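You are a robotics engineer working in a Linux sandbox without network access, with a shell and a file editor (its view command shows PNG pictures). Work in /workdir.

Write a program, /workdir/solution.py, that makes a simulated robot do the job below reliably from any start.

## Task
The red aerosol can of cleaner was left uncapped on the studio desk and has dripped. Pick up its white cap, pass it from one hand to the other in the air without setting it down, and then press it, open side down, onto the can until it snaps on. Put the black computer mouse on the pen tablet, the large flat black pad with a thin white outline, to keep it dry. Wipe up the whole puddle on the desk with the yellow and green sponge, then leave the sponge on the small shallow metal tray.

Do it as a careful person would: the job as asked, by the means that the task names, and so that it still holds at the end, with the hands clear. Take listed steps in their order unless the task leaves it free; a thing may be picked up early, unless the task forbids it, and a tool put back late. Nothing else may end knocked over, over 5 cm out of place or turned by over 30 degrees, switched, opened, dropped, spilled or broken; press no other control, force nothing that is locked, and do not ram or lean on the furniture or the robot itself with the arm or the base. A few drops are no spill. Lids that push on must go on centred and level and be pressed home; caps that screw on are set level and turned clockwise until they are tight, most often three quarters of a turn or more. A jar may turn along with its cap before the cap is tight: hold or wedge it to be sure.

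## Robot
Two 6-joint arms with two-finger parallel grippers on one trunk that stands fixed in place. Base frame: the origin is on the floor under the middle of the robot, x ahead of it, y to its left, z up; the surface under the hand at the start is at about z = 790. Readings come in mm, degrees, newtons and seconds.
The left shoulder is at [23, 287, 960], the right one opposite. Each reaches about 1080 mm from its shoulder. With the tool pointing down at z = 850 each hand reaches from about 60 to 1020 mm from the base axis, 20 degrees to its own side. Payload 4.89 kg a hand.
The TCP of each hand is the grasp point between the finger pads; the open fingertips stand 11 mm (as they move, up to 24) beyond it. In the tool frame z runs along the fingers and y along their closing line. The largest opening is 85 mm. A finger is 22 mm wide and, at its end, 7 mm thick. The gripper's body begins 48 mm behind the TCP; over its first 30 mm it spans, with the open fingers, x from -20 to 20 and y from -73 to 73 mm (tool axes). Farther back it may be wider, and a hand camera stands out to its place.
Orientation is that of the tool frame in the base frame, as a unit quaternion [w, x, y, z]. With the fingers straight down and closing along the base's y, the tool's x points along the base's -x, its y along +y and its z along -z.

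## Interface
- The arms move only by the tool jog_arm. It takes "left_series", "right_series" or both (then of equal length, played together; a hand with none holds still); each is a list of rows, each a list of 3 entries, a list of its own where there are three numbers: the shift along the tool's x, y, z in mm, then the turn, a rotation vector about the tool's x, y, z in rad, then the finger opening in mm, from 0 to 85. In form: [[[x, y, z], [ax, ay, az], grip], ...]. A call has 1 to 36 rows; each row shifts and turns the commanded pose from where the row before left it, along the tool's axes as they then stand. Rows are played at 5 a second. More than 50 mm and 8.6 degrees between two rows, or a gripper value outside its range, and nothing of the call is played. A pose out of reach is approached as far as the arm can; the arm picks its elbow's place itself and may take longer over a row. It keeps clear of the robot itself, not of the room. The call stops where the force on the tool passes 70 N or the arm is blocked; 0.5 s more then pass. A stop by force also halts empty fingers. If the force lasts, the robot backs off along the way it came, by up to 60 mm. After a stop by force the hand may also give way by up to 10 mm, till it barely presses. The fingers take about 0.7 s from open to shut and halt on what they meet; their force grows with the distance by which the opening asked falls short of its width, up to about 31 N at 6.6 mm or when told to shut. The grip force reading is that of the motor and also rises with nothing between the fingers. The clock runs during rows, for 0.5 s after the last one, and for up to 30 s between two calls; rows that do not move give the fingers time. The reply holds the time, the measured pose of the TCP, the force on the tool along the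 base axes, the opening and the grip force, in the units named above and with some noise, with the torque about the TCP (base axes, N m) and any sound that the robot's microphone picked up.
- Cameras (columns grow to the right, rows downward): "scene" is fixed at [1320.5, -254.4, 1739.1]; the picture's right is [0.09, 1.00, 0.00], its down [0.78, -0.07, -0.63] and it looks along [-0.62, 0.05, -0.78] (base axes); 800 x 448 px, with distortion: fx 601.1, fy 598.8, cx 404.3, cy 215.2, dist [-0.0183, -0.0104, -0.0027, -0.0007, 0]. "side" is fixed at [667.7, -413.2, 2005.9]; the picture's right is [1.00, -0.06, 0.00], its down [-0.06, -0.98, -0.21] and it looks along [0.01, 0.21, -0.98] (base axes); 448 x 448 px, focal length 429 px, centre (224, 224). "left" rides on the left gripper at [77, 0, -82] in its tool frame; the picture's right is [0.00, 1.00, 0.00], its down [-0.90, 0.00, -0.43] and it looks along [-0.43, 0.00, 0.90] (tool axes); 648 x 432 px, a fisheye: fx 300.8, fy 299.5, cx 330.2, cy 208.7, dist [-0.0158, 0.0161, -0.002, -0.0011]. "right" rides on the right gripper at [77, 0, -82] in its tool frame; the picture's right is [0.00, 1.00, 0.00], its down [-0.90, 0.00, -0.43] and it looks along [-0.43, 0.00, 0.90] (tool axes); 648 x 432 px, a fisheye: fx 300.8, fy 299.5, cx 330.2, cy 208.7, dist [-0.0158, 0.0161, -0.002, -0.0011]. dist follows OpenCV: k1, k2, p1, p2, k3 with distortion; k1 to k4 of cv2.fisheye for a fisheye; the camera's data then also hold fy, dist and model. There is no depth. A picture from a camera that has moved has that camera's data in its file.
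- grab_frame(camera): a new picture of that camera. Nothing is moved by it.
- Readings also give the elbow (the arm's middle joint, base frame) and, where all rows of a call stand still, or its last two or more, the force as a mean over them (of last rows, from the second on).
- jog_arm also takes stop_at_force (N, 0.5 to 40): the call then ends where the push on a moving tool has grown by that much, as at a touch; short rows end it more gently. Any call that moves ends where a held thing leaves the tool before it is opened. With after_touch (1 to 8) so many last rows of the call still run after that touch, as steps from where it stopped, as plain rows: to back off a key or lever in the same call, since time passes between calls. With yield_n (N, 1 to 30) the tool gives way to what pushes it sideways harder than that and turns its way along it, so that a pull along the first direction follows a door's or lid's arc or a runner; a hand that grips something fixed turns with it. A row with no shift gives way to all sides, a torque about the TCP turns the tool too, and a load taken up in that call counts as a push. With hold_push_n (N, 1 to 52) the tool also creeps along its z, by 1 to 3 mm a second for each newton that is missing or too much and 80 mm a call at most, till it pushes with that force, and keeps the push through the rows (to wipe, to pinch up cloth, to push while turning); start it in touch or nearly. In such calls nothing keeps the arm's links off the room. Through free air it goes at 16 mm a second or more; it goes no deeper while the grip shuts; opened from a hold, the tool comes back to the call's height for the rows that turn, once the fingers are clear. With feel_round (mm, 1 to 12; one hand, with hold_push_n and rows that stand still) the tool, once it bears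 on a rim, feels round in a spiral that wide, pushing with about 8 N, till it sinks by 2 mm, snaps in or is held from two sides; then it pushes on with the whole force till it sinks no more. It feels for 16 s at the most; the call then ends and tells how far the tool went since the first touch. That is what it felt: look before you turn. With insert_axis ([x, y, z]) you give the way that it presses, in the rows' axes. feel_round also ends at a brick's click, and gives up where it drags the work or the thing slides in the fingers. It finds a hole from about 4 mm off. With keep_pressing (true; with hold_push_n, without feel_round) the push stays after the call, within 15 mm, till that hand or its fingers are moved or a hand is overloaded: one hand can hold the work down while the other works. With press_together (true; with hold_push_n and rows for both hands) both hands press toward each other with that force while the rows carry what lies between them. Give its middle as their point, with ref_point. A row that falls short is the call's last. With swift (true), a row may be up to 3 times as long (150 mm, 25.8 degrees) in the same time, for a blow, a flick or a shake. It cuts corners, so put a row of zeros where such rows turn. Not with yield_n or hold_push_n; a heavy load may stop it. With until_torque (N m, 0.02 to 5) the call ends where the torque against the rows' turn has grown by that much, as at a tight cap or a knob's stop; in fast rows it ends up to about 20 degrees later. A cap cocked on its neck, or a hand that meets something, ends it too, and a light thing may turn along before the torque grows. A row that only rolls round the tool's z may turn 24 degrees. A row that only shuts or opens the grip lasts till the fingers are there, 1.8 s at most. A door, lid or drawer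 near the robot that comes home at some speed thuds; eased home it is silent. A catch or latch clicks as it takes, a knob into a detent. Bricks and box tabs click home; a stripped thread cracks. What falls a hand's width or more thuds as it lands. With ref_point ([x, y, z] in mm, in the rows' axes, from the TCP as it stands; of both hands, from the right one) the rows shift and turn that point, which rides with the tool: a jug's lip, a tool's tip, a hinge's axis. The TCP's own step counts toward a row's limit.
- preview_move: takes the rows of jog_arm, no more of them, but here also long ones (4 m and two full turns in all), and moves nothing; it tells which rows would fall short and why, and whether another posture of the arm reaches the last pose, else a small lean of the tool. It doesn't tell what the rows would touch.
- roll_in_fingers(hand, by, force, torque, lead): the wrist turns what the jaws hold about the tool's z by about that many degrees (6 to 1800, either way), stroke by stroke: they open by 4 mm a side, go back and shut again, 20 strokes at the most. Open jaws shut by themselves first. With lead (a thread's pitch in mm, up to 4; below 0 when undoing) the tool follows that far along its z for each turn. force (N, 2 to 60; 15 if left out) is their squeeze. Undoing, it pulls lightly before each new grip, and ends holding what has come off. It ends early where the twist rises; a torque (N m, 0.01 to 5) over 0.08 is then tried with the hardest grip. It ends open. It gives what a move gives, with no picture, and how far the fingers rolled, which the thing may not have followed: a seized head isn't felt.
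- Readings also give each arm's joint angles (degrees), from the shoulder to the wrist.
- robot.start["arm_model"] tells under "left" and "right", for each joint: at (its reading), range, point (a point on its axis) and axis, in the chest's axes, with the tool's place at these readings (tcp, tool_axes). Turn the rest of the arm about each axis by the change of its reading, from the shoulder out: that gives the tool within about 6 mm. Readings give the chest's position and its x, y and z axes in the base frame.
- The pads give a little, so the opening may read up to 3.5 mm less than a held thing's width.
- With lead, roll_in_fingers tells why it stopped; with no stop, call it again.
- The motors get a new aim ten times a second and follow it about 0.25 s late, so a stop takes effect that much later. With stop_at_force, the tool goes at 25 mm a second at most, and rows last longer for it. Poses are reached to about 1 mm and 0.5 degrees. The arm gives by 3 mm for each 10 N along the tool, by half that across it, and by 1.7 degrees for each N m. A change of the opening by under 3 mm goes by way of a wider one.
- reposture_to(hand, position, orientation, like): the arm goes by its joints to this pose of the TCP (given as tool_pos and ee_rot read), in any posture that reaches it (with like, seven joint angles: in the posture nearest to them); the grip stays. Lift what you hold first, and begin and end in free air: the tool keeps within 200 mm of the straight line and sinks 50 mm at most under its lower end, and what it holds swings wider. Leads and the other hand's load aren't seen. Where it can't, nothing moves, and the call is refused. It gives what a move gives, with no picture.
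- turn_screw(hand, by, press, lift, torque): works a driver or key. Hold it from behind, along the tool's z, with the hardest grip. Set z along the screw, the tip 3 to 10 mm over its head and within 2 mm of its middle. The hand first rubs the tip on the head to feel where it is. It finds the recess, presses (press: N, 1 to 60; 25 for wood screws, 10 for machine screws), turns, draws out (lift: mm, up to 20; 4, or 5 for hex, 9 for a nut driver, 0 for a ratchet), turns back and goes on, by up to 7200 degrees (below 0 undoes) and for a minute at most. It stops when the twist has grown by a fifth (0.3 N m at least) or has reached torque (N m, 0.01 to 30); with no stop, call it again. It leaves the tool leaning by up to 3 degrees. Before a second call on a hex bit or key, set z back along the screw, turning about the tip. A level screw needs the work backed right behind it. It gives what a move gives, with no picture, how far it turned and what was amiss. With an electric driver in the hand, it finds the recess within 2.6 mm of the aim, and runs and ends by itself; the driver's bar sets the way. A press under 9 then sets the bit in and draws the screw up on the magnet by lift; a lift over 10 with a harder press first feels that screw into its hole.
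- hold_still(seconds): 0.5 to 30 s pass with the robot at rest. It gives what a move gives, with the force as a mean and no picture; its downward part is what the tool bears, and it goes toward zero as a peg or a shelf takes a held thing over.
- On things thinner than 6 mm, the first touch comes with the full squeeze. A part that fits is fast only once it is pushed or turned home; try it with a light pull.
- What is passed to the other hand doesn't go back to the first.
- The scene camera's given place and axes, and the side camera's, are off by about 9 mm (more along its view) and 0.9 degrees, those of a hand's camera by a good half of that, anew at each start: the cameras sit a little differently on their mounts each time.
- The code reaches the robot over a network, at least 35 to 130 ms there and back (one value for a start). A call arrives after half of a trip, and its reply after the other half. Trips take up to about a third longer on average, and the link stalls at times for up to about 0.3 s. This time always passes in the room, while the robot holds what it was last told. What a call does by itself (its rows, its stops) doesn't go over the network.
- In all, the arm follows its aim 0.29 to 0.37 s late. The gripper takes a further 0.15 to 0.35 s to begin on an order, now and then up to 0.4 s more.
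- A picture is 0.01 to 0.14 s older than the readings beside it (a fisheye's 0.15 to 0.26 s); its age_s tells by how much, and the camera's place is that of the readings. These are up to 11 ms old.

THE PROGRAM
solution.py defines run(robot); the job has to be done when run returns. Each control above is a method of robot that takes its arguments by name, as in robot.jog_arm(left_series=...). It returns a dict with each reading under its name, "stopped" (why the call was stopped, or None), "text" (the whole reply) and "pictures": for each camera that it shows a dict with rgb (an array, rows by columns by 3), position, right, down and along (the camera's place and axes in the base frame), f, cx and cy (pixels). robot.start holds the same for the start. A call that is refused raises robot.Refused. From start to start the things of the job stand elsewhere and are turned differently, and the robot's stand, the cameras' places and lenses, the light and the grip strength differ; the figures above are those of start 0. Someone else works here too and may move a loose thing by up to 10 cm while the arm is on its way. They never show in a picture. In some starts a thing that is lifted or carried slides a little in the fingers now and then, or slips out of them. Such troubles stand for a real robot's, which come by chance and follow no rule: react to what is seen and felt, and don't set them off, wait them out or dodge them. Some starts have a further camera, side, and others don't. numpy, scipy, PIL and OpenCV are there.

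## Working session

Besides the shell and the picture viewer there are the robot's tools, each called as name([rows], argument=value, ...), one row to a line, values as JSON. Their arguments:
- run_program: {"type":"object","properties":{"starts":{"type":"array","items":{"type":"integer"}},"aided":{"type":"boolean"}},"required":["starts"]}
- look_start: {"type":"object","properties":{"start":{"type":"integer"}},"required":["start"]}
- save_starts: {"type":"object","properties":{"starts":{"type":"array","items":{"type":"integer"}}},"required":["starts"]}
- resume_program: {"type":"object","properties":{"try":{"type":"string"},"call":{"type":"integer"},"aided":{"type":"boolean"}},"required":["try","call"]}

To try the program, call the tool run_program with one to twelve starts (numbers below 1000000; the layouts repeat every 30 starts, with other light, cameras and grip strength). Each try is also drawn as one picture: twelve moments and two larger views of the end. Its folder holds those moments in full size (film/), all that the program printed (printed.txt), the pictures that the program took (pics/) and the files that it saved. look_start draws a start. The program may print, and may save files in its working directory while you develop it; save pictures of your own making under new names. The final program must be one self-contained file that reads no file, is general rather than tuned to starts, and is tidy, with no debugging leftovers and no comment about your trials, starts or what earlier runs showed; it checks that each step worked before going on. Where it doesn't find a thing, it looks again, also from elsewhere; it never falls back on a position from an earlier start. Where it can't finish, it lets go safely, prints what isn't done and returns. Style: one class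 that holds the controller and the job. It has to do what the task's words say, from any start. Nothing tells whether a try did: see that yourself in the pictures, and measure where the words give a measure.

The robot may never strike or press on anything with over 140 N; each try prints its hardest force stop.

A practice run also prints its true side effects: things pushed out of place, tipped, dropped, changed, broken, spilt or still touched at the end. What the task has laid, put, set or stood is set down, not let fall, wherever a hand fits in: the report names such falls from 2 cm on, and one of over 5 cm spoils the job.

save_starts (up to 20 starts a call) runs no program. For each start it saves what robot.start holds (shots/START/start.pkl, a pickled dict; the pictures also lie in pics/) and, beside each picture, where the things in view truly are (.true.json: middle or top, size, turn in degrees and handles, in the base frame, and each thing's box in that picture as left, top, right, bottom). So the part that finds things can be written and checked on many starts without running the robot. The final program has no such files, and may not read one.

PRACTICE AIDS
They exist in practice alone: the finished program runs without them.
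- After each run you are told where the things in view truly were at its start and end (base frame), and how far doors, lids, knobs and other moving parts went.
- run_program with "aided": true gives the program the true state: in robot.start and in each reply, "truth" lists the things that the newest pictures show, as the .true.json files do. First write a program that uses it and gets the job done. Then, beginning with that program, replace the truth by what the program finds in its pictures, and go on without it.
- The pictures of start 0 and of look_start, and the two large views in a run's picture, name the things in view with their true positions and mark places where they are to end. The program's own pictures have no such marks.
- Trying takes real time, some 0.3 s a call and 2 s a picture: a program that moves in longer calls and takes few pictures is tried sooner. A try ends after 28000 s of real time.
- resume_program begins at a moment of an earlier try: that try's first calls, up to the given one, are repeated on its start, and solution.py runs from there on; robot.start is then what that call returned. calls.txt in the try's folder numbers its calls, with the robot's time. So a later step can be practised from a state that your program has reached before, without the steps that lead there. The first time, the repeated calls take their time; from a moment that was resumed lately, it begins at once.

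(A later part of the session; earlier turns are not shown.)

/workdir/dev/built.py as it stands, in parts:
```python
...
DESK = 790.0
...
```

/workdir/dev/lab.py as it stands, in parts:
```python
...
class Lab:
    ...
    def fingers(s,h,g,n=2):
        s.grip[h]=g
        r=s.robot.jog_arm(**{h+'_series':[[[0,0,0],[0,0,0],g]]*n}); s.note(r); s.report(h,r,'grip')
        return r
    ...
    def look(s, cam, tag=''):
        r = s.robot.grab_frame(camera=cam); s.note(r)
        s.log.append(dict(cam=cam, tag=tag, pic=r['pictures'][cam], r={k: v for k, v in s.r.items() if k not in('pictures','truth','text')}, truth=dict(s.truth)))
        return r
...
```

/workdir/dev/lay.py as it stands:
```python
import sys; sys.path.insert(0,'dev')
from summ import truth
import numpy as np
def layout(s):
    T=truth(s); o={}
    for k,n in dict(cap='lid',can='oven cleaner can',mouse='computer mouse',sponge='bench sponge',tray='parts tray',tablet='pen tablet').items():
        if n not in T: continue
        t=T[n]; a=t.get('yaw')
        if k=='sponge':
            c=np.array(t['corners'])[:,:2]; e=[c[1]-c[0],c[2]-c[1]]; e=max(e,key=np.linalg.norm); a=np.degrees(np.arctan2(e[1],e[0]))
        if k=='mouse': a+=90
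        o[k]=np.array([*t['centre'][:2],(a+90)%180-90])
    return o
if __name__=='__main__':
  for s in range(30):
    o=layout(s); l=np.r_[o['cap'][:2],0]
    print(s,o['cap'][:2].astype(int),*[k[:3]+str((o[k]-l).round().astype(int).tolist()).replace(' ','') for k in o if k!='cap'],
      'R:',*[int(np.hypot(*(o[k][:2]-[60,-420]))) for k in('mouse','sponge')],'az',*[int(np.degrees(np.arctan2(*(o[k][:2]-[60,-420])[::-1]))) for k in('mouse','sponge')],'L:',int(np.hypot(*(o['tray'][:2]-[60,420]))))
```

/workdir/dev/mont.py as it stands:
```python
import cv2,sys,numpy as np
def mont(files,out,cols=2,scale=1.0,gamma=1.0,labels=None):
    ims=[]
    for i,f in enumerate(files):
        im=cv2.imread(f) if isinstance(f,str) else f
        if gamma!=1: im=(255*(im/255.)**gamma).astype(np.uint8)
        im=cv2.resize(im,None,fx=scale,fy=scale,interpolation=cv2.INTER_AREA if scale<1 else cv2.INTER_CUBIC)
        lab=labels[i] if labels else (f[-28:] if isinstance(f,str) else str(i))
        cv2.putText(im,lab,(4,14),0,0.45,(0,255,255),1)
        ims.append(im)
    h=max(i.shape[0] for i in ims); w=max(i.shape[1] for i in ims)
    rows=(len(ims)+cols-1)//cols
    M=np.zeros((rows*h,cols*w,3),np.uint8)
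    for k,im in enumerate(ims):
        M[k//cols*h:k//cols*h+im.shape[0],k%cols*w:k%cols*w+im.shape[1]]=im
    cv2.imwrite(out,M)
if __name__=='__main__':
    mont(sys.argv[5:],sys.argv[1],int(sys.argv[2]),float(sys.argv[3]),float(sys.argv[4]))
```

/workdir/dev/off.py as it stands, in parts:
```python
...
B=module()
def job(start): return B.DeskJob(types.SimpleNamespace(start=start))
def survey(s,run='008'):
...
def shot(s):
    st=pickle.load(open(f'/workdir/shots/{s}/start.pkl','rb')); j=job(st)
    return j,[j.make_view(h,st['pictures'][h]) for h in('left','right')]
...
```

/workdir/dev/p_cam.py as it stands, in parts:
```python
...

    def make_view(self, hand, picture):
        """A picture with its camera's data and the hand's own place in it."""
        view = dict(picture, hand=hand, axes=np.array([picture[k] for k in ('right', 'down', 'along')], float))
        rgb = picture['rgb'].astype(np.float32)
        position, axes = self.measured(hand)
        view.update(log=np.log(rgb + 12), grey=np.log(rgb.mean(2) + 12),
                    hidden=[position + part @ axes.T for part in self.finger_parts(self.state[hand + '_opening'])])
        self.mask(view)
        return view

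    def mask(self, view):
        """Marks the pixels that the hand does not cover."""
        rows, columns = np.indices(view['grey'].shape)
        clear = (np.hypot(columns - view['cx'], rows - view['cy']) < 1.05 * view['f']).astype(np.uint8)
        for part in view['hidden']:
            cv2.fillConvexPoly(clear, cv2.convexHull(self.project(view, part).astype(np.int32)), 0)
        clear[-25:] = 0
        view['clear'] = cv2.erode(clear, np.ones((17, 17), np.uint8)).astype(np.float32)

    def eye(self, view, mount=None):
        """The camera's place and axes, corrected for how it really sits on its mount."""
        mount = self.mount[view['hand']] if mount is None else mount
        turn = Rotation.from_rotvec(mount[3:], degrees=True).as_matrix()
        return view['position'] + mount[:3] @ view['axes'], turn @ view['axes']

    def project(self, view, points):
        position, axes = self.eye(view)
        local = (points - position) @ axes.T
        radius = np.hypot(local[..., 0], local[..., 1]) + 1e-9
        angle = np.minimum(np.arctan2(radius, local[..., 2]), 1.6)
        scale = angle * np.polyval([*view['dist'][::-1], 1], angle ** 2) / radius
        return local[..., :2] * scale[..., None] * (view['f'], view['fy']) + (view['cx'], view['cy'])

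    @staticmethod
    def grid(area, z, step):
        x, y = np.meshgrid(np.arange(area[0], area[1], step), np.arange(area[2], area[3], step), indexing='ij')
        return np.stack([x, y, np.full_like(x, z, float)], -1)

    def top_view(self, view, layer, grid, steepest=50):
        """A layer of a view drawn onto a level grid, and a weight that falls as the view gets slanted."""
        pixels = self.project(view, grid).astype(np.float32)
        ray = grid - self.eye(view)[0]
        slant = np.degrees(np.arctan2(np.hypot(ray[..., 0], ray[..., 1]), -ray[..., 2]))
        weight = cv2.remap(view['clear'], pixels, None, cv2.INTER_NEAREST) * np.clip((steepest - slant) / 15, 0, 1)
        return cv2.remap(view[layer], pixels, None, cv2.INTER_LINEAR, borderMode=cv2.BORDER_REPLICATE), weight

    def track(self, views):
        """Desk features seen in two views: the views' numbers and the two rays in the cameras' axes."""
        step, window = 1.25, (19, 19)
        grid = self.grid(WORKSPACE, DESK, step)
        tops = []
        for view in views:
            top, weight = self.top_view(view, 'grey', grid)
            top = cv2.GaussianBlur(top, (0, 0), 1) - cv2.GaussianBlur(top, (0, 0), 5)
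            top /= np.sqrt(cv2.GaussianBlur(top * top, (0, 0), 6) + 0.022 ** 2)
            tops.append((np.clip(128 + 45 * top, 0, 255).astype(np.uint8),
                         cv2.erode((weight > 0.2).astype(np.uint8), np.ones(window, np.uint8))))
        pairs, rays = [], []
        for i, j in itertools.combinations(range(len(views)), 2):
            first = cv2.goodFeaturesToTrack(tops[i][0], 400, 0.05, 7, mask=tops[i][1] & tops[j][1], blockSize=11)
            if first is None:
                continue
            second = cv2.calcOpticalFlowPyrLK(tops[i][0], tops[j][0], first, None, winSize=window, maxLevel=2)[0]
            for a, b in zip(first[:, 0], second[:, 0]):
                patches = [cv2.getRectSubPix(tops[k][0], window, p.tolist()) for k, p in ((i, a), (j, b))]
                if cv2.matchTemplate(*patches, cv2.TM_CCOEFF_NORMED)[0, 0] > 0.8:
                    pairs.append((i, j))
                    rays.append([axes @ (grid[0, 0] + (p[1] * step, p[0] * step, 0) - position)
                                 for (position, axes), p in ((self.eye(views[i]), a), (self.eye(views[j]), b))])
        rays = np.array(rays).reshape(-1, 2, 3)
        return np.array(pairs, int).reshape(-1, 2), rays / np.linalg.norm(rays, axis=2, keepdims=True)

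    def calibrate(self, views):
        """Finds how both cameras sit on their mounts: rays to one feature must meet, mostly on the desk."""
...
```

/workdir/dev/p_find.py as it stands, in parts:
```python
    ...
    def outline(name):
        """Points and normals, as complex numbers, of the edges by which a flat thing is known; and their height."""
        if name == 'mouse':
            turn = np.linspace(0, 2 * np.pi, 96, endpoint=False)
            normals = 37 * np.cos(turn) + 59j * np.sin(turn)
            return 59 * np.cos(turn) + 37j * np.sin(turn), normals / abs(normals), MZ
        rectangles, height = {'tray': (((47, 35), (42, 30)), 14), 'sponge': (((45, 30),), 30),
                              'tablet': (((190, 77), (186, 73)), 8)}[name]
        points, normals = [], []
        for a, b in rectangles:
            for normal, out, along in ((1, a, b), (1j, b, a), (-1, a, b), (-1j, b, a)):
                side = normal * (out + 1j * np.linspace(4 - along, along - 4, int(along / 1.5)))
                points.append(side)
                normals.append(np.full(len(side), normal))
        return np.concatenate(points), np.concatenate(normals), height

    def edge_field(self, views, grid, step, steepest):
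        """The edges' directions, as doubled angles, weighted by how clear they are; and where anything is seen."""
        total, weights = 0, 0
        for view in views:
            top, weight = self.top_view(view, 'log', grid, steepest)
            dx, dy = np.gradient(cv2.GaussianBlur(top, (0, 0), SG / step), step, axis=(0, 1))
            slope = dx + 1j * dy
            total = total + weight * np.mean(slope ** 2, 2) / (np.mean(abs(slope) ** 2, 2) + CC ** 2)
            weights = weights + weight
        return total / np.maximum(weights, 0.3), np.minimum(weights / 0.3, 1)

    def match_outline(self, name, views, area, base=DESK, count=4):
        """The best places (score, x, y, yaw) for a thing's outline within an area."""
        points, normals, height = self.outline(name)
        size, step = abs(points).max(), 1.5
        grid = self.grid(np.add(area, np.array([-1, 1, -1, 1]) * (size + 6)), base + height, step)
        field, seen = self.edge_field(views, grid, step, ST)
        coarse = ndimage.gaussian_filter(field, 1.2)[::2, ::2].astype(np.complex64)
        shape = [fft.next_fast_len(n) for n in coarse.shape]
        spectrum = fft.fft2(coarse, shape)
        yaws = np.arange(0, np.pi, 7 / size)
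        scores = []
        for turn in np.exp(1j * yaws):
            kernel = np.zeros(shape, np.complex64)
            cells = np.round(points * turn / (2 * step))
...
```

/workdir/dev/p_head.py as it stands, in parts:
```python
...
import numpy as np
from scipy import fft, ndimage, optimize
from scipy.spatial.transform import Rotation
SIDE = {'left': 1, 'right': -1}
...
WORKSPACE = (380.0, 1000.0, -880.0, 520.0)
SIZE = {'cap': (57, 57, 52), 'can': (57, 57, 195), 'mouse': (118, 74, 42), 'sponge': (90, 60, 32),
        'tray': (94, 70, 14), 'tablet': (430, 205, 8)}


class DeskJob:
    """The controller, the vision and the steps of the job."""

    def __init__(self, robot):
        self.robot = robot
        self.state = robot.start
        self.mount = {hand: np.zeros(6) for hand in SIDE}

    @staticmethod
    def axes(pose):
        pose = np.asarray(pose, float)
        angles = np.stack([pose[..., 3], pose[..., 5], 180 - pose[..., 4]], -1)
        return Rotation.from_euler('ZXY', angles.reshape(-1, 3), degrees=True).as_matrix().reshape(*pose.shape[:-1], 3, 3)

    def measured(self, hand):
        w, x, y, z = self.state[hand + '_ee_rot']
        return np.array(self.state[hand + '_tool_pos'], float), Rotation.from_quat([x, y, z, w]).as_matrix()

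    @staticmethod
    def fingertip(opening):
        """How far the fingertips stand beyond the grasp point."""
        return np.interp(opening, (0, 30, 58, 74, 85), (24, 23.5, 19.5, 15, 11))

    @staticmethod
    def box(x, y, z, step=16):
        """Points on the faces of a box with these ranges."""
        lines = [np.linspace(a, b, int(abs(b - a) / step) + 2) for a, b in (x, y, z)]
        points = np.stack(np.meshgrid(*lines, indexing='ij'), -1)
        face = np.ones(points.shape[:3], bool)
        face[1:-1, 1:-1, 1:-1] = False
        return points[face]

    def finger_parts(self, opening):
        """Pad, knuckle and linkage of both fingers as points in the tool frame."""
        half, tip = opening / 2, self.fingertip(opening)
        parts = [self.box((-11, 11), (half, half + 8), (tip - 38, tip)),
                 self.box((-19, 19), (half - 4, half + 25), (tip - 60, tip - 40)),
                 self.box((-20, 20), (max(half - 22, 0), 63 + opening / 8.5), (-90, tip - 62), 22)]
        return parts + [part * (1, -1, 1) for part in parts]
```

View /workdir/dev/m1.png

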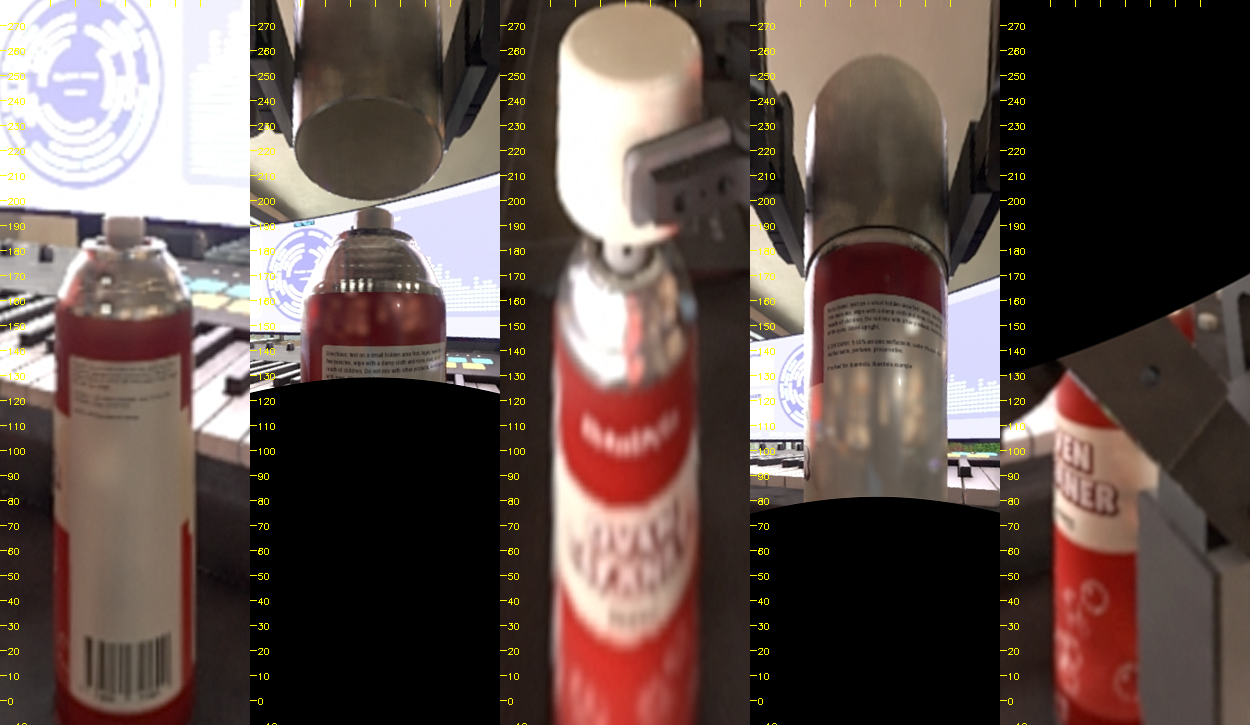

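```bash
cd /workdir; python - <<'EOF'
s=open('dev/p_find.py').read()
old=s[s.index("    def edge_field"):s.index("    def match_outline")]
new='''    @staticmethod
    def edges(image, step):
        """Thin edges as complex numbers: the angle is twice their normal's, the size tells how clear they are."""
        dx, dy = np.gradient(cv2.GaussianBlur(image, (0, 0), SG / step), step, axis=(0, 1))
        slope = dx + 1j * dy
        size = np.sqrt(np.mean(dx * dx + dy * dy, 2)) + 1e-6
        around = cv2.GaussianBlur(size, (0, 0), AR / step)
        return np.mean(slope ** 2, 2) / size ** 2 * np.clip(2 * (size - around) / (around + CC), 0, 1)

    def edge_field(self, views, grid, step):
        """The edges that the views show on a level grid, and where anything is seen."""
        total, weights = 0, 0
        for view in views:
            top, weight = self.top_view(view, 'log', grid, ST)
            total, weights = total + weight * self.edges(top, step), weights + weight
        return total / np.maximum(weights, 0.3), np.minimum(weights / 0.3, 1)

'''
s=s.replace(old,new).replace("self.edge_field(views, grid, step, ST)","self.edge_field(views, grid, step)")
s+='''
    @staticmethod
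    def solid(name):
        """Points on a rounded thing, from the middle of its foot."""
        if name == 'mouse':
            profile = [(np.cos(a), 42 - MC + MC * np.sin(a)) for a in np.linspace(-0.2, 1.5, 10)]
            half = (59, 37)
        else:
            profile = {'cap': ((28.5, 0), (28.5, 48), (25.5, 52)),
                       'can': ((28, 0), (28, 160), (25, 170), (17, 183), (7, 194))}[name]
            half = (1, 1)
        turn = np.linspace(0, 2 * np.pi, 36, endpoint=False)
        return np.array([(r * half[0] * np.cos(a), r * half[1] * np.sin(a), h) for r, h in profile for a in turn])

    def facing(self, view, points, step=0.75, margin=25):
        """The part of a view around some points, redrawn as a camera that faces them would show it."""
        position = self.eye(view)[0]
        middle = points.mean(0)
        along = (middle - position) / np.linalg.norm(middle - position)
        first = np.cross(view['axes'][0], along)
        first /= np.linalg.norm(first)
        basis = np.array([first, np.cross(along, first), along])
        distance = np.linalg.norm(middle - position)

        def flat(p):
            local = (p - position) @ basis.T
            return local[:, :2] * distance / np.maximum(local[:, 2:], 1)

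        low, high = flat(points).min(0) - margin, flat(points).max(0) + margin
        if along @ view['axes'][2] < 0.45 or (high - low).max() > 500:
            return None
        pixels = self.project(view, middle + self.grid((low[0], high[0], low[1], high[1]), 0, step) @ basis)
        pixels = pixels.astype(np.float32)
        image = cv2.remap(view['log'], pixels, None, cv2.INTER_CUBIC, borderMode=cv2.BORDER_REPLICATE)
        clear = cv2.remap(view['clear'], pixels, None, cv2.INTER_NEAREST)
        field = self.edges(image, step) * clear
        return dict(cells=lambda p: ((flat(p) - low) / step).astype(np.float32), clear=clear, image=image - view['desk'],
                    fields=[ndimage.gaussian_filter(field, blur / step) for blur in (2.5, 0.6)])

    @staticmethod
    def placed(points, place):
        """Points of a thing at a place (x, y, z, yaw, lean about x, lean about y)."""
        return Rotation.from_euler('zxy', place[3:], degrees=True).apply(points) + place[:3]

    def fit_solid(self, name, views, place, free):
        """Fits a thing's silhouette to the views; gives how well it fits, its place and the colours inside."""
        points, place = self.solid(name), np.array(place, float)
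        parts = [part for part in (self.facing(view, self.placed(points, place)) for view in views) if part]
        samples = np.linspace(0, 1, 90, endpoint=False)

        def score(values, level):
            place[free] = values
            body, total, seen = self.placed(points, place), 0, 0
            for part in parts:
                hull = cv2.convexHull(part['cells'](body))[:, 0] @ (1, 1j)
                sides = np.roll(hull, -1) - hull
                length = np.r_[0, np.cumsum(abs(sides))]
                side = np.searchsorted(length, samples * length[-1], 'right') - 1
                along = sides[side] / abs(sides[side])
                cells = hull[side] + along * (samples * length[-1] - length[side])
                edges = ndimage.map_coordinates(part['fields'][level], [cells.real, cells.imag], order=1)
                total -= np.mean((edges * along.conj() ** 2).real)
                seen += ndimage.map_coordinates(part['clear'], [cells.real, cells.imag], order=1).mean()
            return total / max(seen, 0.6)

        for level, spread in enumerate((5, 1.5)):
            start = place[free].copy()
            fit = optimize.minimize(lambda values: -score(values, level), start, method='Nelder-Mead', options=dict(
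                initial_simplex=start + spread * np.eye(len(free) + 1, len(free)), xatol=0.1, fatol=1e-3))
            quality = score(fit.x, level)
        colours = [np.zeros((0, 3))]
        for part in parts:
            inside = np.zeros(part['clear'].shape, np.uint8)
            hull = cv2.convexHull(part['cells'](self.placed(points, place)))
            cv2.fillConvexPoly(inside, hull[:, 0, ::-1].astype(np.int32), 1)
            colours.append(part['image'][inside * part['clear'] > 0])
        return quality, place, np.concatenate(colours)

    @staticmethod
    def colour(name, log):
        """Where colours, taken as logarithms relative to the desk's, are of this kind."""
        red, green, blue = np.moveaxis(log, -1, 0)
        return {'white': lambda: np.minimum(green, np.minimum(red, blue)) > 0.55,
                'red': lambda: (red - green > 0.5) & (red - blue > 0.45),
                'green': lambda: (green - red > 0.18) & (green - blue > 0.1) & (green > 0.2),
                'yellow': lambda: (green - blue > 0.35) & (red - green < 0.35) & (green > 0.2)}[name]()

    def colour_peaks(self, views, area, colours, heights, radius, count=4):
        """Places where all views show a compact upright thing of these colours."""
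        step = 3.0
        votes = weights = 0
        for view in views:
            view['paint'] = np.any([self.colour(c, view['log'] - view['desk']) for c in colours], 0).astype(np.float32)
            for height in heights:
                grid = self.grid(np.add(area, (-60, 60, -60, 60)), DESK + height, step)
                top, weight = self.top_view(view, 'paint', grid, 65)
                votes, weights = votes + weight * top, weights + weight
        agree = (votes / np.maximum(weights, 0.3)) ** 4
        distance = np.hypot(*np.mgrid[-20:21, -20:21]) * step
        inner, ring = distance < radius - 4, abs(distance - radius - 18) < 9
        score = cv2.filter2D(agree, -1, inner / inner.sum() - 1.5 * ring / ring.sum())[20:-20, 20:-20]
        grid, peaks = grid[20:-20, 20:-20, :2], []
        while len(peaks) < count and score.max() > 0.15:
            peaks.append(grid[np.unravel_index(score.argmax(), score.shape)])
            score[np.linalg.norm(grid - peaks[-1], axis=2) < 40] = 0
        return peaks
'''
open('dev/p_find.py','w').write(s)
s=open('dev/p_cam.py').read()
s=s.replace("""        self.mask(view)
        return view
""","""        self.mask(view)
        log, grey = view['log'][view['clear'] > 0], view['grey'][view['clear'] > 0]
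        low, high = np.percentile(grey, (15, 60))
        view['desk'] = np.median(log[(grey >= low) & (grey <= high)], 0)
        return view
""")
open('dev/p_cam.py','w').write(s)
EOF
cat > dev/t.py <<'EOF'
from off import *
B.ST=50;B.SG=1.2;B.CC=.004;B.MZ=10;B.AR=3;B.MC=35
def rep(F,t):
    d=[np.hypot(*(f[1:3]-t[:2])) for f in F]; k=int(np.argmin(d)); f=F[k]
    other=max([g[0] for g,q in zip(F,d) if q>20],default=0)
    return f'{f[0]:.2f}/{other:.2f} [{f[1]-t[0]:.1f} {f[2]-t[1]:.1f} {(f[3]-t[2]+90)%180-90:.1f}]'
S={s:survey(s) for s in (5,9,22,26)}
for c in (42,37,32,27,22):
    B.MC=c; o=[]
    for s,(j,V,L) in S.items():
        t=layout(s)['mouse']; q,p,col=j.fit_solid('mouse',V,[t[0]+4,t[1]-3,790,t[2]+5,0,0],[0,1,3]); o.append(rep([np.r_[q,p[:2],p[3]]],t))
    print(c,o)
B.MC=33
for n in ('mouse','tray','tablet','sponge'):
    t=time.time(); print(n,[rep(j.match_outline(n,V,B.WORKSPACE),layout(s)[n]) for s,(j,V,L) in S.items()],time.time()-t)
for n,cols,hs in (('cap',['white'],(12,26,40)),('can',['white','red'],(10,60,110,150))):
  for s,(j,V,L) in S.items():
    t=layout(s)[n]; t0=time.time(); o=[]
    for pk in j.colour_peaks(V,B.WORKSPACE,cols,hs,28):
        q,p,col=j.fit_solid(n,V,[*pk,790,0,0,0],[0,1]); o.append(f"{pk-t[:2]} q{q:.2f} {p[:2]-t[:2]} w{j.colour('white',col).mean():.2f} r{j.colour('red',col).mean():.2f};")
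    print(n,s,*o,round(time.time()-t0,1))
EOF
python dev/t.py
```

```text
42 ['0.38/0.00 [1.3 -0.5 2.2]', '0.39/0.00 [0.9 -0.5 2.5]', '0.44/0.00 [0.7 1.7 2.7]', '0.34/0.00 [2.5 2.1 1.7]']
37 ['0.53/0.00 [0.0 -0.3 0.3]', '0.54/0.00 [0.7 -0.6 0.6]', '0.54/0.00 [-0.3 0.7 -0.2]', '0.42/0.00 [0.3 1.9 -0.7]']
32 ['0.54/0.00 [-0.3 -1.0 -0.2]', '0.57/0.00 [0.7 -0.9 -0.6]', '0.57/0.00 [-0.1 -0.6 -0.1]', '0.45/0.00 [-0.5 1.0 -0.2]']
27 ['0.44/0.00 [-2.3 -2.2 2.0]', '0.45/0.00 [1.3 -2.1 -2.5]', '0.46/0.00 [0.5 -2.2 0.5]', '0.43/0.00 [-2.0 -0.6 2.0]']
22 ['0.33/0.00 [-2.8 -3.9 3.2]', '0.31/0.00 [2.1 -3.8 -4.9]', '0.38/0.00 [2.0 -3.6 1.0]', '0.36/0.00 [-3.3 -2.7 3.8]']
mouse ['0.53/0.32 [-0.1 -0.6 0.3]', '0.60/0.29 [0.6 -0.6 -0.1]', '0.53/0.30 [0.7 -0.6 0.9]', '0.46/0.30 [0.0 1.3 -0.6]'] 8.249757289886475
tray ['0.61/0.34 [-0.3 -1.4 -0.3]', '0.60/0.28 [0.3 -1.1 -0.1]', '0.58/0.40 [0.9 0.7 -0.2]', '0.66/0.39 [0.5 0.7 0.7]'] 7.620984315872192
tablet ['0.58/0.47 [10.1 -1.1 -0.0]', '0.78/0.61 [-10.2 -4.5 0.3]', '0.69/0.53 [10.0 1.2 -0.0]', '0.69/0.52 [10.2 1.3 0.0]'] 17.53692889213562
sponge ['0.47/0.45 [3.2 -4.4 0.1]', '0.40/0.56 [3.5 2.8 0.1]', '0.39/0.71 [4.2 1.3 -0.4]', '0.52/0.59 [201.5 123.0 -81.1]'] 6.31450891494751
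cap 5 [ 2. -2.] q0.93 [-0.04 -1.34] w0.96 r0.00; [ 362. -698.] q0.12 [ 389.74 -721.69] w0.98 r0.00; [ 47. 325.] q0.12 [ 40.99 312.95] w0.37 r0.00; [ 293. -773.] q0.02 [ 290.33 -778.17] w0.96 r0.00; 1.8
cap 9 [1. 1.] q0.94 [ 0.22 -0.94] w0.95 r0.00; [ 295. -713.] q0.19 [ 338.47 -721.58] w0.90 r0.00; [ 31. 292.] q0.13 [ 30.31 279.64] w0.35 r0.00; [-143.  196.] q0.09 [-124.69  204.78] w0.58 r0.02; 1.7
cap 22 [1. 1.] q0.95 [-0.04 -0.02] w0.96 r0.00; [ 382. -722.] q0.17 [ 389.93 -720.37] w0.96 r0.00; [ -41. -800.] q0.16 [ -36.47 -806.38] w0.90 r0.00; [-23. 358.] q0.15 [-31.79 353.43] w0.40 r0.00; 1.8
cap 26 [1. 1.] q0.95 [-0.09  0.69] w0.96 r0.00; [ 340. -767.] q0.04 [ 363.81 -769.55] w1.00 r0.00; [ 403. -692.] q0.00 [ 410.88 -693.69] w0.72 r0.00; [ 367. -797.] q0.06 [ 383.64 -807.34] w0.97 r0.00; 1.9
can 5 [2. 5.] q0.57 [ 0.07 -1.47] w0.54 r0.33; [ 191. -769.] q-0.02 [ 187.9 -769.7] w0.99 r0.00; [ 260. -694.] q0.07 [ 264.31 -714.34] w0.99 r0.00; [ 167. -700.] q0.08 [ 168.57 -716.09] w0.95 r0.00; 2.1
can 9 [ 176. -745.] q0.05 [ 181.51 -748.5 ] w0.92 r0.00; [2. 5.] q0.59 [ 0.74 -0.97] w0.56 r0.30; [ 293. -442.] q-0.00 [ 294.86 -449.11] w0.46 r0.00; 2.0
can 22 [5. 4.] q0.64 [-0.21  0.43] w0.61 r0.29; [ 311. -698.] q0.07 [ 310.15 -694.09] w1.00 r0.00; [-118. -773.] q0.13 [-112.5  -775.01] w0.93 r0.00; [ 341. -671.] q0.02 [ 344.05 -695.17] w1.00 r0.00; 1.9
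can 26 [ 235. -955.] q0.02 [ 252.54 -963.13] w0.99 r0.00; [ 304. -889.] q0.05 [ 326.52 -912.86] w1.00 r0.00; [7. 5.] q0.61 [-0.13  0.94] w0.54 r0.27; [-140. -994.] q0.18 [-132.48 -979.35] w0.86 r0.00; 2.4
```

```bash
cd /workdir; sed -i 's/42 - MC + MC \* np.sin(a)/8 + 34 * np.sin(a)/; s/, MZ$/, 10/; s/SG \/ step/1.2 \/ step/; s/AR \/ step/3 \/ step/; s/around + CC/around + 0.004/' dev/p_find.py; cat > dev/t.py <<'EOF'
from off import *
ims=[]; out=[]
for s in range(0,40):
    j,V=shot(s); v=V[0]; l=layout(s)['cap']
    g=j.grid((l[0]-90,l[0]+230,l[1]-20,l[1]+400),790,2.5)
    top,w=j.top_view(v,'log',g,90); top=cv2.GaussianBlur(top,(0,0),1); 
    d=top-v['desk']; b=d[...,2]-d[...,0]
    im=np.dstack([np.clip(b*400+60,0,255)]*3).astype(np.uint8); im[j.colour('green',d)]=(0,200,0); im[j.colour('yellow',d)]=(0,200,200); im[j.colour('white',d)&~j.colour('green',d)&~j.colour('yellow',d)]=(120,60,60); im[w==0]//=3
    ims.append(im); p=d[32:46,62:76].reshape(-1,3).mean(0); out.append(p)
out=np.array(out); print(out.min(0),out.max(0),(out[:,2]-out[:,0]).min(),(out[:,2]-out[:,0]).max(),(out[:,2]-out[:,1]).min())
mont(ims,'dev/m1.png',8,1.0)
EOF
python dev/t.py
```

```text
[-0.31 -0.12 -0.01] [-0.11  0.13  0.32] 0.22938688 0.46777695 0.08417341
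```

View /workdir/dev/m1.png

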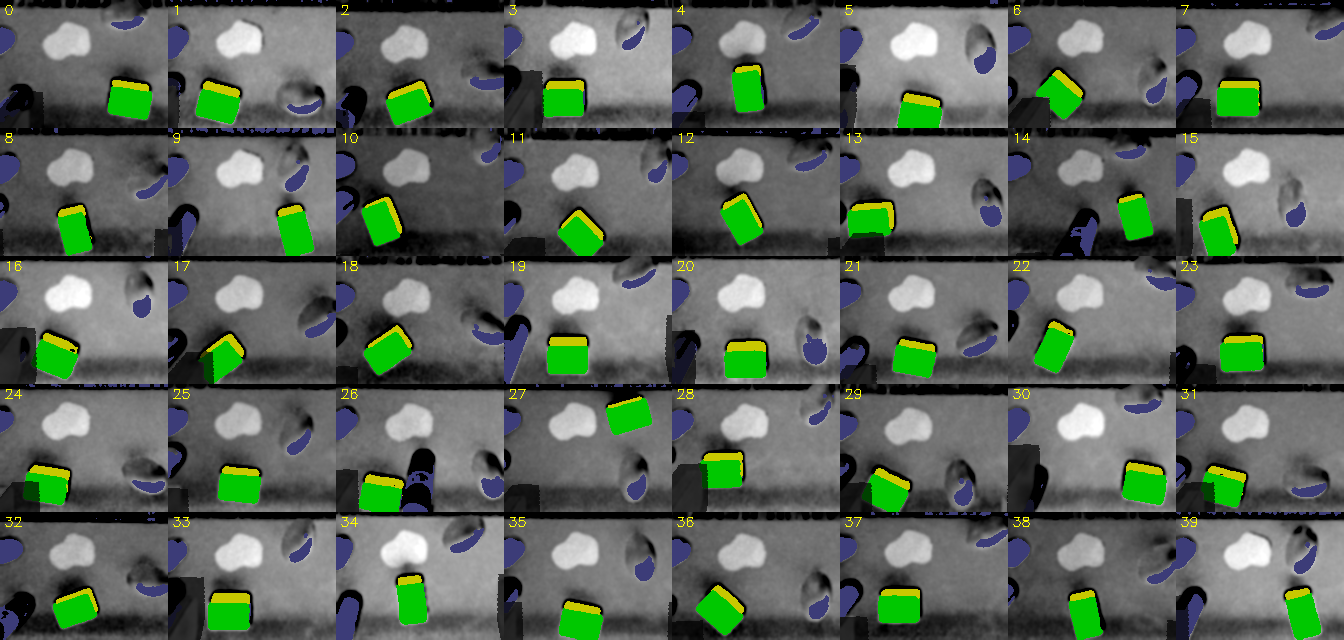

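```bash
cd /workdir; python - <<'EOF'
s=open('dev/p_head.py').read()
s=s[:s.index("class DeskJob")]
s=s.replace("""        'tray': (94, 70, 14), 'tablet': (430, 205, 8)}
""","""        'tray': (94, 70, 14), 'tablet': (430, 205, 8)}
CAP_SEAT = 164.0
SURVEY = {'right': ((640, -250, 1100, 50, -20, 0), (680, -400, 1080, 0, -25, 0), (640, -560, 1100, -50, -20, 0)),
          'left': ((640, 300, 1100, 50, -20, 0), (680, 160, 1080, 0, -25, 0), (640, 50, 1100, -50, -20, 0))}
PARK = {'left': (450, 430, 1150, 0, 0, 0), 'right': (450, -480, 1150, 0, 0, 0)}
CAMERA = np.array([77.0, 0.0, -82.0])
OPEN = {'cap': 80, 'mouse': 85, 'sponge': 72}
SHUT = {'cap': 0, 'mouse': 0, 'sponge': 0}
HELD = {'cap': (50, 61), 'mouse': (66, 78), 'sponge': (2.5, 45)}
COMFORT = 30.0
LEAST_ROOM = 3.0
""")
s+='''class DeskJob:
    """The controller, the vision and the steps of the job."""

    def __init__(self, robot):
        self.robot = robot
        self.state = robot.start
        self.mount = {hand: np.zeros(6) for hand in SIDE}
        self.grip = {hand: 85.0 for hand in SIDE}
        self.load = {hand: None for hand in SIDE}
        self.place = {}
        self.wet = np.zeros((0, 2))
        self.puddle = None
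        self.keys = None
        self.spare = []
        self.capped = False
        self.giver = None
        self.heard = ''
        self.random = np.random.default_rng(0)

    # Geometry

    @staticmethod
    def axes(pose):
        """The tool's axes, as columns, for one pose or many."""
        pose = np.asarray(pose, float)
        angles = np.stack([pose[..., 3], pose[..., 5], 180 - pose[..., 4]], -1).reshape(-1, 3)
        return Rotation.from_euler('ZXY', angles, degrees=True).as_matrix().reshape(*pose.shape[:-1], 3, 3)

    @staticmethod
    def wrap(angle, period=360):
        return (angle + period / 2) % period - period / 2

    @staticmethod
    def bearing(hand, point):
        """The direction of a point from a hand's shoulder."""
        return np.degrees(np.arctan2(point[..., 1] - 420 * SIDE[hand], point[..., 0] - 60))

    def pose(self, hand):
        w, x, y, z = self.state[hand + '_ee_rot']
        yaw, roll, turn = Rotation.from_quat([x, y, z, w]).as_euler('ZXY', degrees=True)
        position = np.array(self.state[hand + '_tool_pos'], float)
        ahead = self.bearing(hand, position)
        return np.r_[position, ahead + self.wrap(yaw - ahead), self.wrap(180 - turn), roll]

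    def backed(self, pose, distance):
        """Poses drawn back along the fingers."""
        pose = np.array(pose, float)
        pose[..., :3] -= distance * self.axes(pose)[..., 2]
        return pose

    @staticmethod
    def raised(pose, height):
        return np.add(pose, (0, 0, height, 0, 0, 0))

    @staticmethod
    def placed(points, place):
        """Points of a thing at a place: (x, y, z of its foot, yaw, lean about x, lean about y)."""
        return Rotation.from_euler('zxy', place[3:], degrees=True).apply(points) + place[:3]

    @staticmethod
    def fingertip(opening):
        """How far the fingertips stand beyond the grasp point."""
        return np.interp(opening, (0, 30, 58, 74, 85), (24, 23.5, 19.5, 15, 11))

    def finger_parts(self, opening):
        """Pad, knuckle and linkage of both fingers, as points on their edges in the tool frame."""
        y, z = opening / 2, self.fingertip(opening)
        parts = []
        for width, corners in ((11, ((y, z), (y + 8, z), (y + 8, z - 38), (y, z - 38))),
                               (15, ((y, z - 38), (y + 11, z - 36), (y + 31, z - 47), (y + 31, z - 58), (y, z - 58))),
                               (20, ((y - 4, z - 58), (y + 31, z - 58), (58 + opening / 6, -92), (10, -80)))):
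            profile = [np.linspace(a, b, 2, endpoint=False) for a, b in zip(corners, np.roll(corners, -1, 0))]
            part = np.array([(x, *p) for x in (-width, width) for p in np.concatenate(profile)])
            parts += [part, part * (1, -1, 1)]
        return parts

    @staticmethod
    def solid(name):
        """Points on a thing's surface, from the middle of its foot."""
        turn = np.exp(1j * np.linspace(0, 2 * np.pi, 36, endpoint=False))
        if name == 'mouse':
            ring = 59 * turn.real + 37j * turn.imag
            profile = [(np.cos(a), 8 + 34 * np.sin(a)) for a in np.linspace(-0.2, 1.5, 10)]
        elif name == 'sponge':
            ring = np.clip(80 * turn.real, -41, 41) + 1j * np.clip(80 * turn.imag, -26, 26) + 4 * turn
            profile = ((1, 2), (1, 30))
        else:
            ring = turn
            profile = {'cap': ((28.5, 0), (28.5, 48), (25.5, 52)),
                       'can': ((28, 0), (28, 160), (25, 170), (17, 183), (7, 194))}[name]
        return np.array([(scale * p.real, scale * p.imag, height) for scale, height in profile for p in ring])

    def within(self, name, points):
        """Points (x, y) in a thing's own axes."""
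        x, y, _, yaw = self.place[name][:4]
        local = (points[..., 0] - x + 1j * (points[..., 1] - y)) * np.exp(-1j * np.radians(yaw))
        return np.stack([local.real, local.imag], -1)

    def support(self, point):
        """The height at which a thing with its middle at this point rests."""
        for name in ('tray', 'tablet'):
            if name in self.place and np.all(abs(self.within(name, np.asarray(point))) < np.divide(SIZE[name][:2], 2)):
                return DESK + SIZE[name][2]
        return DESK
'''
open('dev/p_head.py','w').write(s)

s=open('dev/p_cam.py').read()
old=s[s.index("    def make_view"):s.index("    def mask")]
s=s.replace(old,'''    def look(self, hand):
        return self.make_view(hand, self.robot.grab_frame(camera=hand)['pictures'][hand])

    def make_view(self, hand, picture):
        """A picture with its camera's data, the desk's colour and the hand's own place in it."""
        view = dict(picture, hand=hand, axes=np.array([picture[k] for k in ('right', 'down', 'along')], float))
        rgb = picture['rgb'].astype(np.float32)
        pose, parts = self.pose(hand), self.finger_parts(self.state[hand + '_opening'])
        if self.load[hand] and self.load[hand]['name'] != 'cap':
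            parts.append(self.load[hand]['points'])
        view.update(log=np.log(rgb + 12), grey=np.log(rgb.mean(2) + 12),
                    hidden=[pose[:3] + part @ self.axes(pose).T for part in parts])
        self.mask(view)
        log, grey = view['log'][view['clear'] > 0], view['grey'][view['clear'] > 0]
        low, high = np.percentile(grey, (15, 60))
        view['desk'] = np.median(log[(grey >= low) & (grey <= high)], 0)
        view['tint'] = view['log'] - view['desk']
        return view

''')
s=s.replace('''    def track(self''','''    def blend(self, views, layer, grid, steepest=50):
        """The weighted mean of a layer over the views, on a level grid, and where anything is seen."""
        total = weights = 0
        for view in views:
            top, weight = self.top_view(view, layer, grid, steepest)
            total, weights = total + (weight.T * top.T).T, weights + weight
        return (total.T / np.maximum(weights, 1e-3).T).T.astype(np.float32), weights > 0.1

    def track(self''')
open('dev/p_cam.py','w').write(s)

s=open('dev/p_find.py').read()
s=s.replace(s[s.index("    @staticmethod\n    def solid"):s.index("    def facing")],'')
s=s.replace(s[s.index("    @staticmethod\n    def placed"):s.index("    def fit_solid")],'')
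s=s.replace("""{'tray': (((47, 35), (42, 30)), 14), 'sponge': (((45, 30),), 30),
                              'tablet': (((190, 77), (186, 73)), 8)}""","""{'tray': (((47, 35), (42, 30)), 14), 'tablet': (((190, 77), (186, 73)), 8)}""")
s=s.replace("grid, ST)","grid, 65)").replace("def match_outline(self, name, views, area, base=DESK, count=4)","def match_outline(self, name, views, area, count=4)").replace("base + height, step","DESK + height, step")
s=s[:s.index("    def colour_peaks")]+'''    def share(self, views, colours, grid):
        """The share of the views that show one of these colours at each point of a grid."""
        for view in views:
            view['paint'] = np.any([self.colour(c, view['tint']) for c in colours], 0).astype(np.float32)
        return self.blend(views, 'paint', grid, 72)[0]

    def colour_peaks(self, views, area, colours, heights, radius, count=5):
        """Places (x, y, yaw) where the views agree on a compact upright thing of these colours."""
        step = 3.0
        grids = [self.grid(np.add(area, (-75, 75, -75, 75)), DESK + height, step) for height in heights]
        agree = np.mean([self.share(views, colours, grid) for grid in grids], 0) ** 4
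        offsets = step * (np.arange(-25, 26)[:, None] + 1j * np.arange(-25, 26))
        inner, ring = abs(offsets) < radius - 4, abs(abs(offsets) - radius - 18) < 9
        score = cv2.filter2D(agree, -1, inner / inner.sum() - 1.5 * ring / ring.sum())[25:-25, 25:-25]
        grid, peaks = grids[0][25:-25, 25:-25, :2], []
        while len(peaks) < count and score.max() > 0.1:
            i, j = np.unravel_index(score.argmax(), score.shape)
            mass = agree[i:i + 51, j:j + 51] * (abs(offsets) < radius + 15)
            middle = np.average(offsets, weights=mass)
            yaw = np.angle(np.sum(mass * (offsets - middle) ** 2), deg=True) / 2
            peaks.append((*grid[i, j] + (middle.real, middle.imag), yaw))
            score[np.linalg.norm(grid - grid[i, j], axis=2) < 40] = 0
        return peaks

    def looks_like(self, name, colours):
        """Whether the colours inside a fitted silhouette suit the thing."""
        if len(colours) < 200:
            return False
        white, red, green, yellow = (self.colour(c, colours) for c in ('white', 'red', 'green', 'yellow'))
        return {'cap': white.mean() > 0.6 and red.mean() < 0.15,
                'can': red.mean() > 0.04 and (red | white).mean() > 0.5,
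                'sponge': (green | yellow).mean() > 0.6,
                'mouse': white.mean() < 0.6 and green.mean() < 0.2 and colours[:, 1].std() > 0.1}[name]

    def find(self, name, views, area=WORKSPACE):
        """A thing's place within an area (x from, x to, y from, y to), or None."""
        if name in ('tray', 'tablet'):
            fits = [(q, np.array([x, y, DESK, yaw, 0, 0])) for q, x, y, yaw in self.match_outline(name, views, area)]
        else:
            if name == 'mouse':
                starts = [found[1:] for found in self.match_outline(name, views, area)]
            elif name == 'sponge':
                starts = self.colour_peaks(views, area, ('green', 'yellow'), (30,), 45)
            elif name == 'cap':
                starts = self.colour_peaks(views, area, ('white',), (12, 26, 40), 28)
            else:
                starts = self.colour_peaks(views, area, ('white', 'red'), (10, 60, 110, 150), 28, 8)
            if name in self.place:
                starts.append(self.place[name][[0, 1, 3]])
            fits = []
            for x, y, yaw in starts:
                free = [0, 1] if name in ('cap', 'can') else [0, 1, 3]
                quality, place, colours = self.fit_solid(name, views, (x, y, self.support((x, y)), yaw, 0, 0), free)
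                if self.looks_like(name, colours):
                    fits.append((quality, place))
        quality, place = max(fits, key=lambda fit: fit[0], default=(0, None))
        self.fits = fits
        return place if quality > {'cap': 0.45, 'can': 0.25, 'mouse': 0.25, 'sponge': 0.2, 'tray': 0.4, 'tablet': 0.4}[name] else None

    def find_puddle(self, views):
        """The wet points (x, y): a dark patch that is bluer than the desk all round it."""
        step = 3.0
        grid = self.grid(WORKSPACE, DESK, step)
        tint, seen = self.blend(views, 'tint', grid, 45)
        tint = cv2.GaussianBlur(tint, (0, 0), 0.8)
        blue = np.clip(128 + 200 * (tint[..., 2] - tint[..., 0]), 0, 255).astype(np.uint8)
        excess = (blue.astype(float) - cv2.medianBlur(blue, 71)) / 200
        dark = seen & (abs(tint[..., 1]) < 0.45)
        labels, count = ndimage.label(ndimage.binary_opening(dark & (excess > 0.13), iterations=2))
        best, wet = 0, np.zeros((0, 2))
        for label in range(1, count + 1):
            patch = labels == label
            if not 1200 < patch.sum() * step ** 2 < 30000:
                continue
            ring = ndimage.binary_dilation(patch, iterations=7) & ~ndimage.binary_dilation(patch, iterations=3)
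            contrast = np.median(excess[patch]) - np.percentile(excess[ring], 75)
            merit = contrast * np.sqrt(patch.sum()) * (np.mean(dark[ring] & (abs(excess[ring]) < 0.1)) - 0.4)
            if contrast > 0.1 and merit > best:
                best, wet = merit, grid[patch][:, :2]
        return wet

    def find_residue(self, views):
        """The points in and round the puddle that are still wet, and whether all of the puddle's place was seen."""
        step = 2.0
        low, high = self.puddle.min(0) - 50, self.puddle.max(0) + 50
        grid = self.grid((low[0], high[0], low[1], high[1]), DESK, step)
        tint, seen = self.blend(views, 'tint', grid, 50)
        tint = cv2.GaussianBlur(tint, (0, 0), 0.8)
        distance = spatial.cKDTree(self.puddle).query(grid[..., :2])[0]
        dark = seen & (abs(tint[..., 1] - np.median(tint[seen & (distance < 30), 1])) < 0.4)
        blue = tint[..., 2] - tint[..., 0]
        excess = blue - np.median(blue[dark & (distance > 8) & (distance < 30)])
        self.excess = excess * dark
        wet = ndimage.binary_opening(dark & (distance < 30) & (excess > 0.12), np.ones((2, 2)))
        return grid[wet][:, :2], seen[distance < 6].mean() > 0.98

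    def find_keys(self, views):
        """The front corner (x, y) of the keyboard whose white keys stand behind the things."""
        grid = self.grid(WORKSPACE, DESK + 66, 2.0)
        white = ndimage.binary_opening(self.share(views, ('white',), grid) > 0.7, np.ones((8, 8)))
        white &= grid[..., 0] > self.place['can'][0]
        labels, count = ndimage.label(ndimage.binary_closing(white, np.ones((1, 9))))
        if count:
            keys = labels == 1 + np.argmax(np.bincount(labels.ravel())[1:])
            columns = keys.any(0)
            if columns.sum() > 75:
                return np.array([np.percentile(grid[keys.argmax(0), 0, 0][columns], 30), grid[0, columns, 1].min()])
        return None
'''
open('dev/p_find.py','w').write(s)
s=open('dev/p_head.py').read().replace("from scipy import fft, ndimage, optimize","from scipy import fft, ndimage, optimize, spatial"); open('dev/p_head.py','w').write(s)
EOF
cat > dev/t.py <<'EOF'
from off import *
def err(p,t,n): return 'None' if p is None else f'{p[0]-t[0]:.0f},{p[1]-t[1]:.0f}'+('' if n in('cap','can') else f',{(p[3]-t[2]+90)%180-90:.0f}')
def test(j,V,s):
    o=layout(s); out=[]
    for n in ('tablet','tray','can','cap','mouse','sponge'):
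        p=j.find(n,V)
        if p is not None: j.place[n]=p
        near=[q for q,pl in j.fits if np.hypot(*(pl[:2]-o[n][:2]))<25]; far=[q for q,pl in j.fits if np.hypot(*(pl[:2]-o[n][:2]))>(25 if n!='tablet' else 200)]
        out.append(f'{n[:3]} {err(p,o[n],n)} {max(near,default=0):.2f}/{max(far,default=0):.2f}'.replace('0.','.'))
    w=j.find_puddle(V); k=j.find_keys(V) if 'can' in j.place else None
    print(s,' | '.join(out),'| pud',len(w)*9,(w.mean(0)-o['cap'][:2]).round() if len(w) else None,'keys',None if k is None else k-o['cap'][:2],flush=True)
for s in (5,9,22,26):
    j,V,L=survey(s); test(j,V,s)
for s in range(0,14): test(*shot(s),s)
EOF
time python dev/t.py
```

```text
5 tab 10,-1,-0 .52/.00 | tra -0,-1,-0 .56/.27 | can 0,-1 .58/.00 | cap -0,-1 .93/.05 | mou -0,-1,0 .56/.20 | spo 5,2,1 .35/.00 | pud 7506 [ 10. 158.] keys [230. -74.]
9 tab -10,-4,0 .70/.00 | tra 0,-1,-0 .59/.26 | can 1,-1 .60/.00 | cap 0,-1 .95/.00 | mou 1,-1,-0 .58/.18 | spo 3,3,-0 .46/.00 | pud 7434 [ 11. 158.] keys [232. -74.]
22 tab 10,1,-0 .64/.00 | tra 1,1,-0 .56/.28 | can -0,0 .64/.00 | cap -0,-0 .95/.16 | mou -0,-0,0 .57/.20 | spo 4,2,-0 .38/.00 | pud 6867 [ 10. 158.] keys [232. -70.]
26 tab 10,1,0 .66/.00 | tra 0,1,0 .64/.29 | can -0,1 .61/.00 | cap -0,1 .95/.15 | mou -0,1,0 .44/.19 | spo 3,-2,-0 .43/.00 | pud 6552 [  8. 159.] keys [232. -70.]
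0 tab None .36/.28 | tra 4,-2,0 .53/.37 | can 11,3 .41/.35 | cap 2,-6 .57/.30 | mou 3,-10,2 .45/.30 | spo -2,-9,-0 .39/.25 | pud 7425 [ 14. 150.] keys [226.  52.]
1 tab None .00/.31 | tra -7,2,0 .47/.39 | can 3,7 .51/.00 | cap -1,3 .61/.20 | mou -4,-4,-8 .42/.28 | spo None .19/.00 | pud 7236 [ 10. 158.] keys [220. -78.]
2 tab None .30/.24 | tra 454,582,9 .35/.42 | can None .00/.11 | cap 4,4 .61/.20 | mou 235,-409,-80 .00/.28 | spo 14,-9,-1 .33/.00 | pud 6597 [ 20. 155.] keys None
3 tab None .34/.35 | tra -2,2,-0 .47/.38 | can None .00/.00 | cap 2,-1 .70/.20 | mou 2,-7,-0 .34/.23 | spo -2,-2,-1 .43/.00 | pud 7317 [ 12. 156.] keys None
4 tab None .37/.25 | tra 471,403,68 .46/.48 | can 2,-1 .52/.00 | cap 2,-2 .64/.14 | mou 1,-9,-8 .33/.26 | spo -4,-5,0 .46/.00 | pud 5436 [  3. 161.] keys [220. -76.]
5 tab None .00/.29 | tra -1,5,-0 .44/.30 | can None .00/.00 | cap 5,5 .57/.27 | mou 193,-254,60 .00/.28 | spo 11,3,0 .45/.00 | pud 7650 [ 14. 166.] keys None
6 tab None .00/.25 | tra 434,454,46 .00/.50 | can -1,1 .43/.00 | cap -0,1 .62/.34 | mou -9,-2,3 .36/.29 | spo -0,-5,-0 .37/.00 | pud 7101 [  6. 162.] keys [222.  50.]
7 tab None .35/.23 | tra 4,-2,0 .48/.40 | can 4,-2 .42/.00 | cap 3,-2 .74/.18 | mou -0,1,-2 .35/.27 | spo 12,4,-0 .38/.00 | pud 7560 [ 12. 160.] keys [232. -78.]
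8 tab None .36/.23 | tra 462,495,11 .43/.46 | can 5,-5 .49/.00 | cap -0,-1 .54/.26 | mou -2,-4,-1 .29/.28 | spo -4,-6,-1 .35/.00 | pud 6831 [ 10. 156.] keys [222. -84.]
9 tab -5,-11,0 .41/.00 | tra 453,340,53 .42/.42 | can None .00/.00 | cap 5,-1 .67/.23 | mou 3,2,-0 .40/.33 | spo 10,-0,0 .41/.00 | pud 7407 [ 14. 160.] keys None
10 tab None .34/.25 | tra -1,-2,-0 .44/.34 | can 5,-8 .48/.00 | cap 4,-9 .55/.21 | mou 1,-2,-3 .33/.00 | spo 3,-7,-0 .36/.00 | pud 6813 [ 13. 156.] keys [234. -84.]
11 tab None .28/.22 | tra None .37/.37 | can 11,2 .58/.00 | cap 13,1 .55/.21 | mou 12,-2,0 .32/.26 | spo 8,-1,-1 .37/.27 | pud 7353 [ 22. 160.] keys [240. -78.]
12 tab 8,-4,1 .43/.25 | tra -4,-4,0 .55/.48 | can -12,-1 .47/.23 | cap -3,6 .47/.18 | mou -15,-535,-34 .00/.27 | spo -5,12,1 .24/.00 | pud 5634 [  6. 159.] keys [230. -70.]
13 tab None .31/.29 | tra None .38/.36 | can -5,11 .38/.00 | cap 3,-0 .50/.27 | mou 2,1,-1 .43/.30 | spo None .00/.00 | pud 7794 [ 13. 159.] keys [228. -78.]
real	2m50.320s
user	2m41.878s
sys	0m10.189s
```

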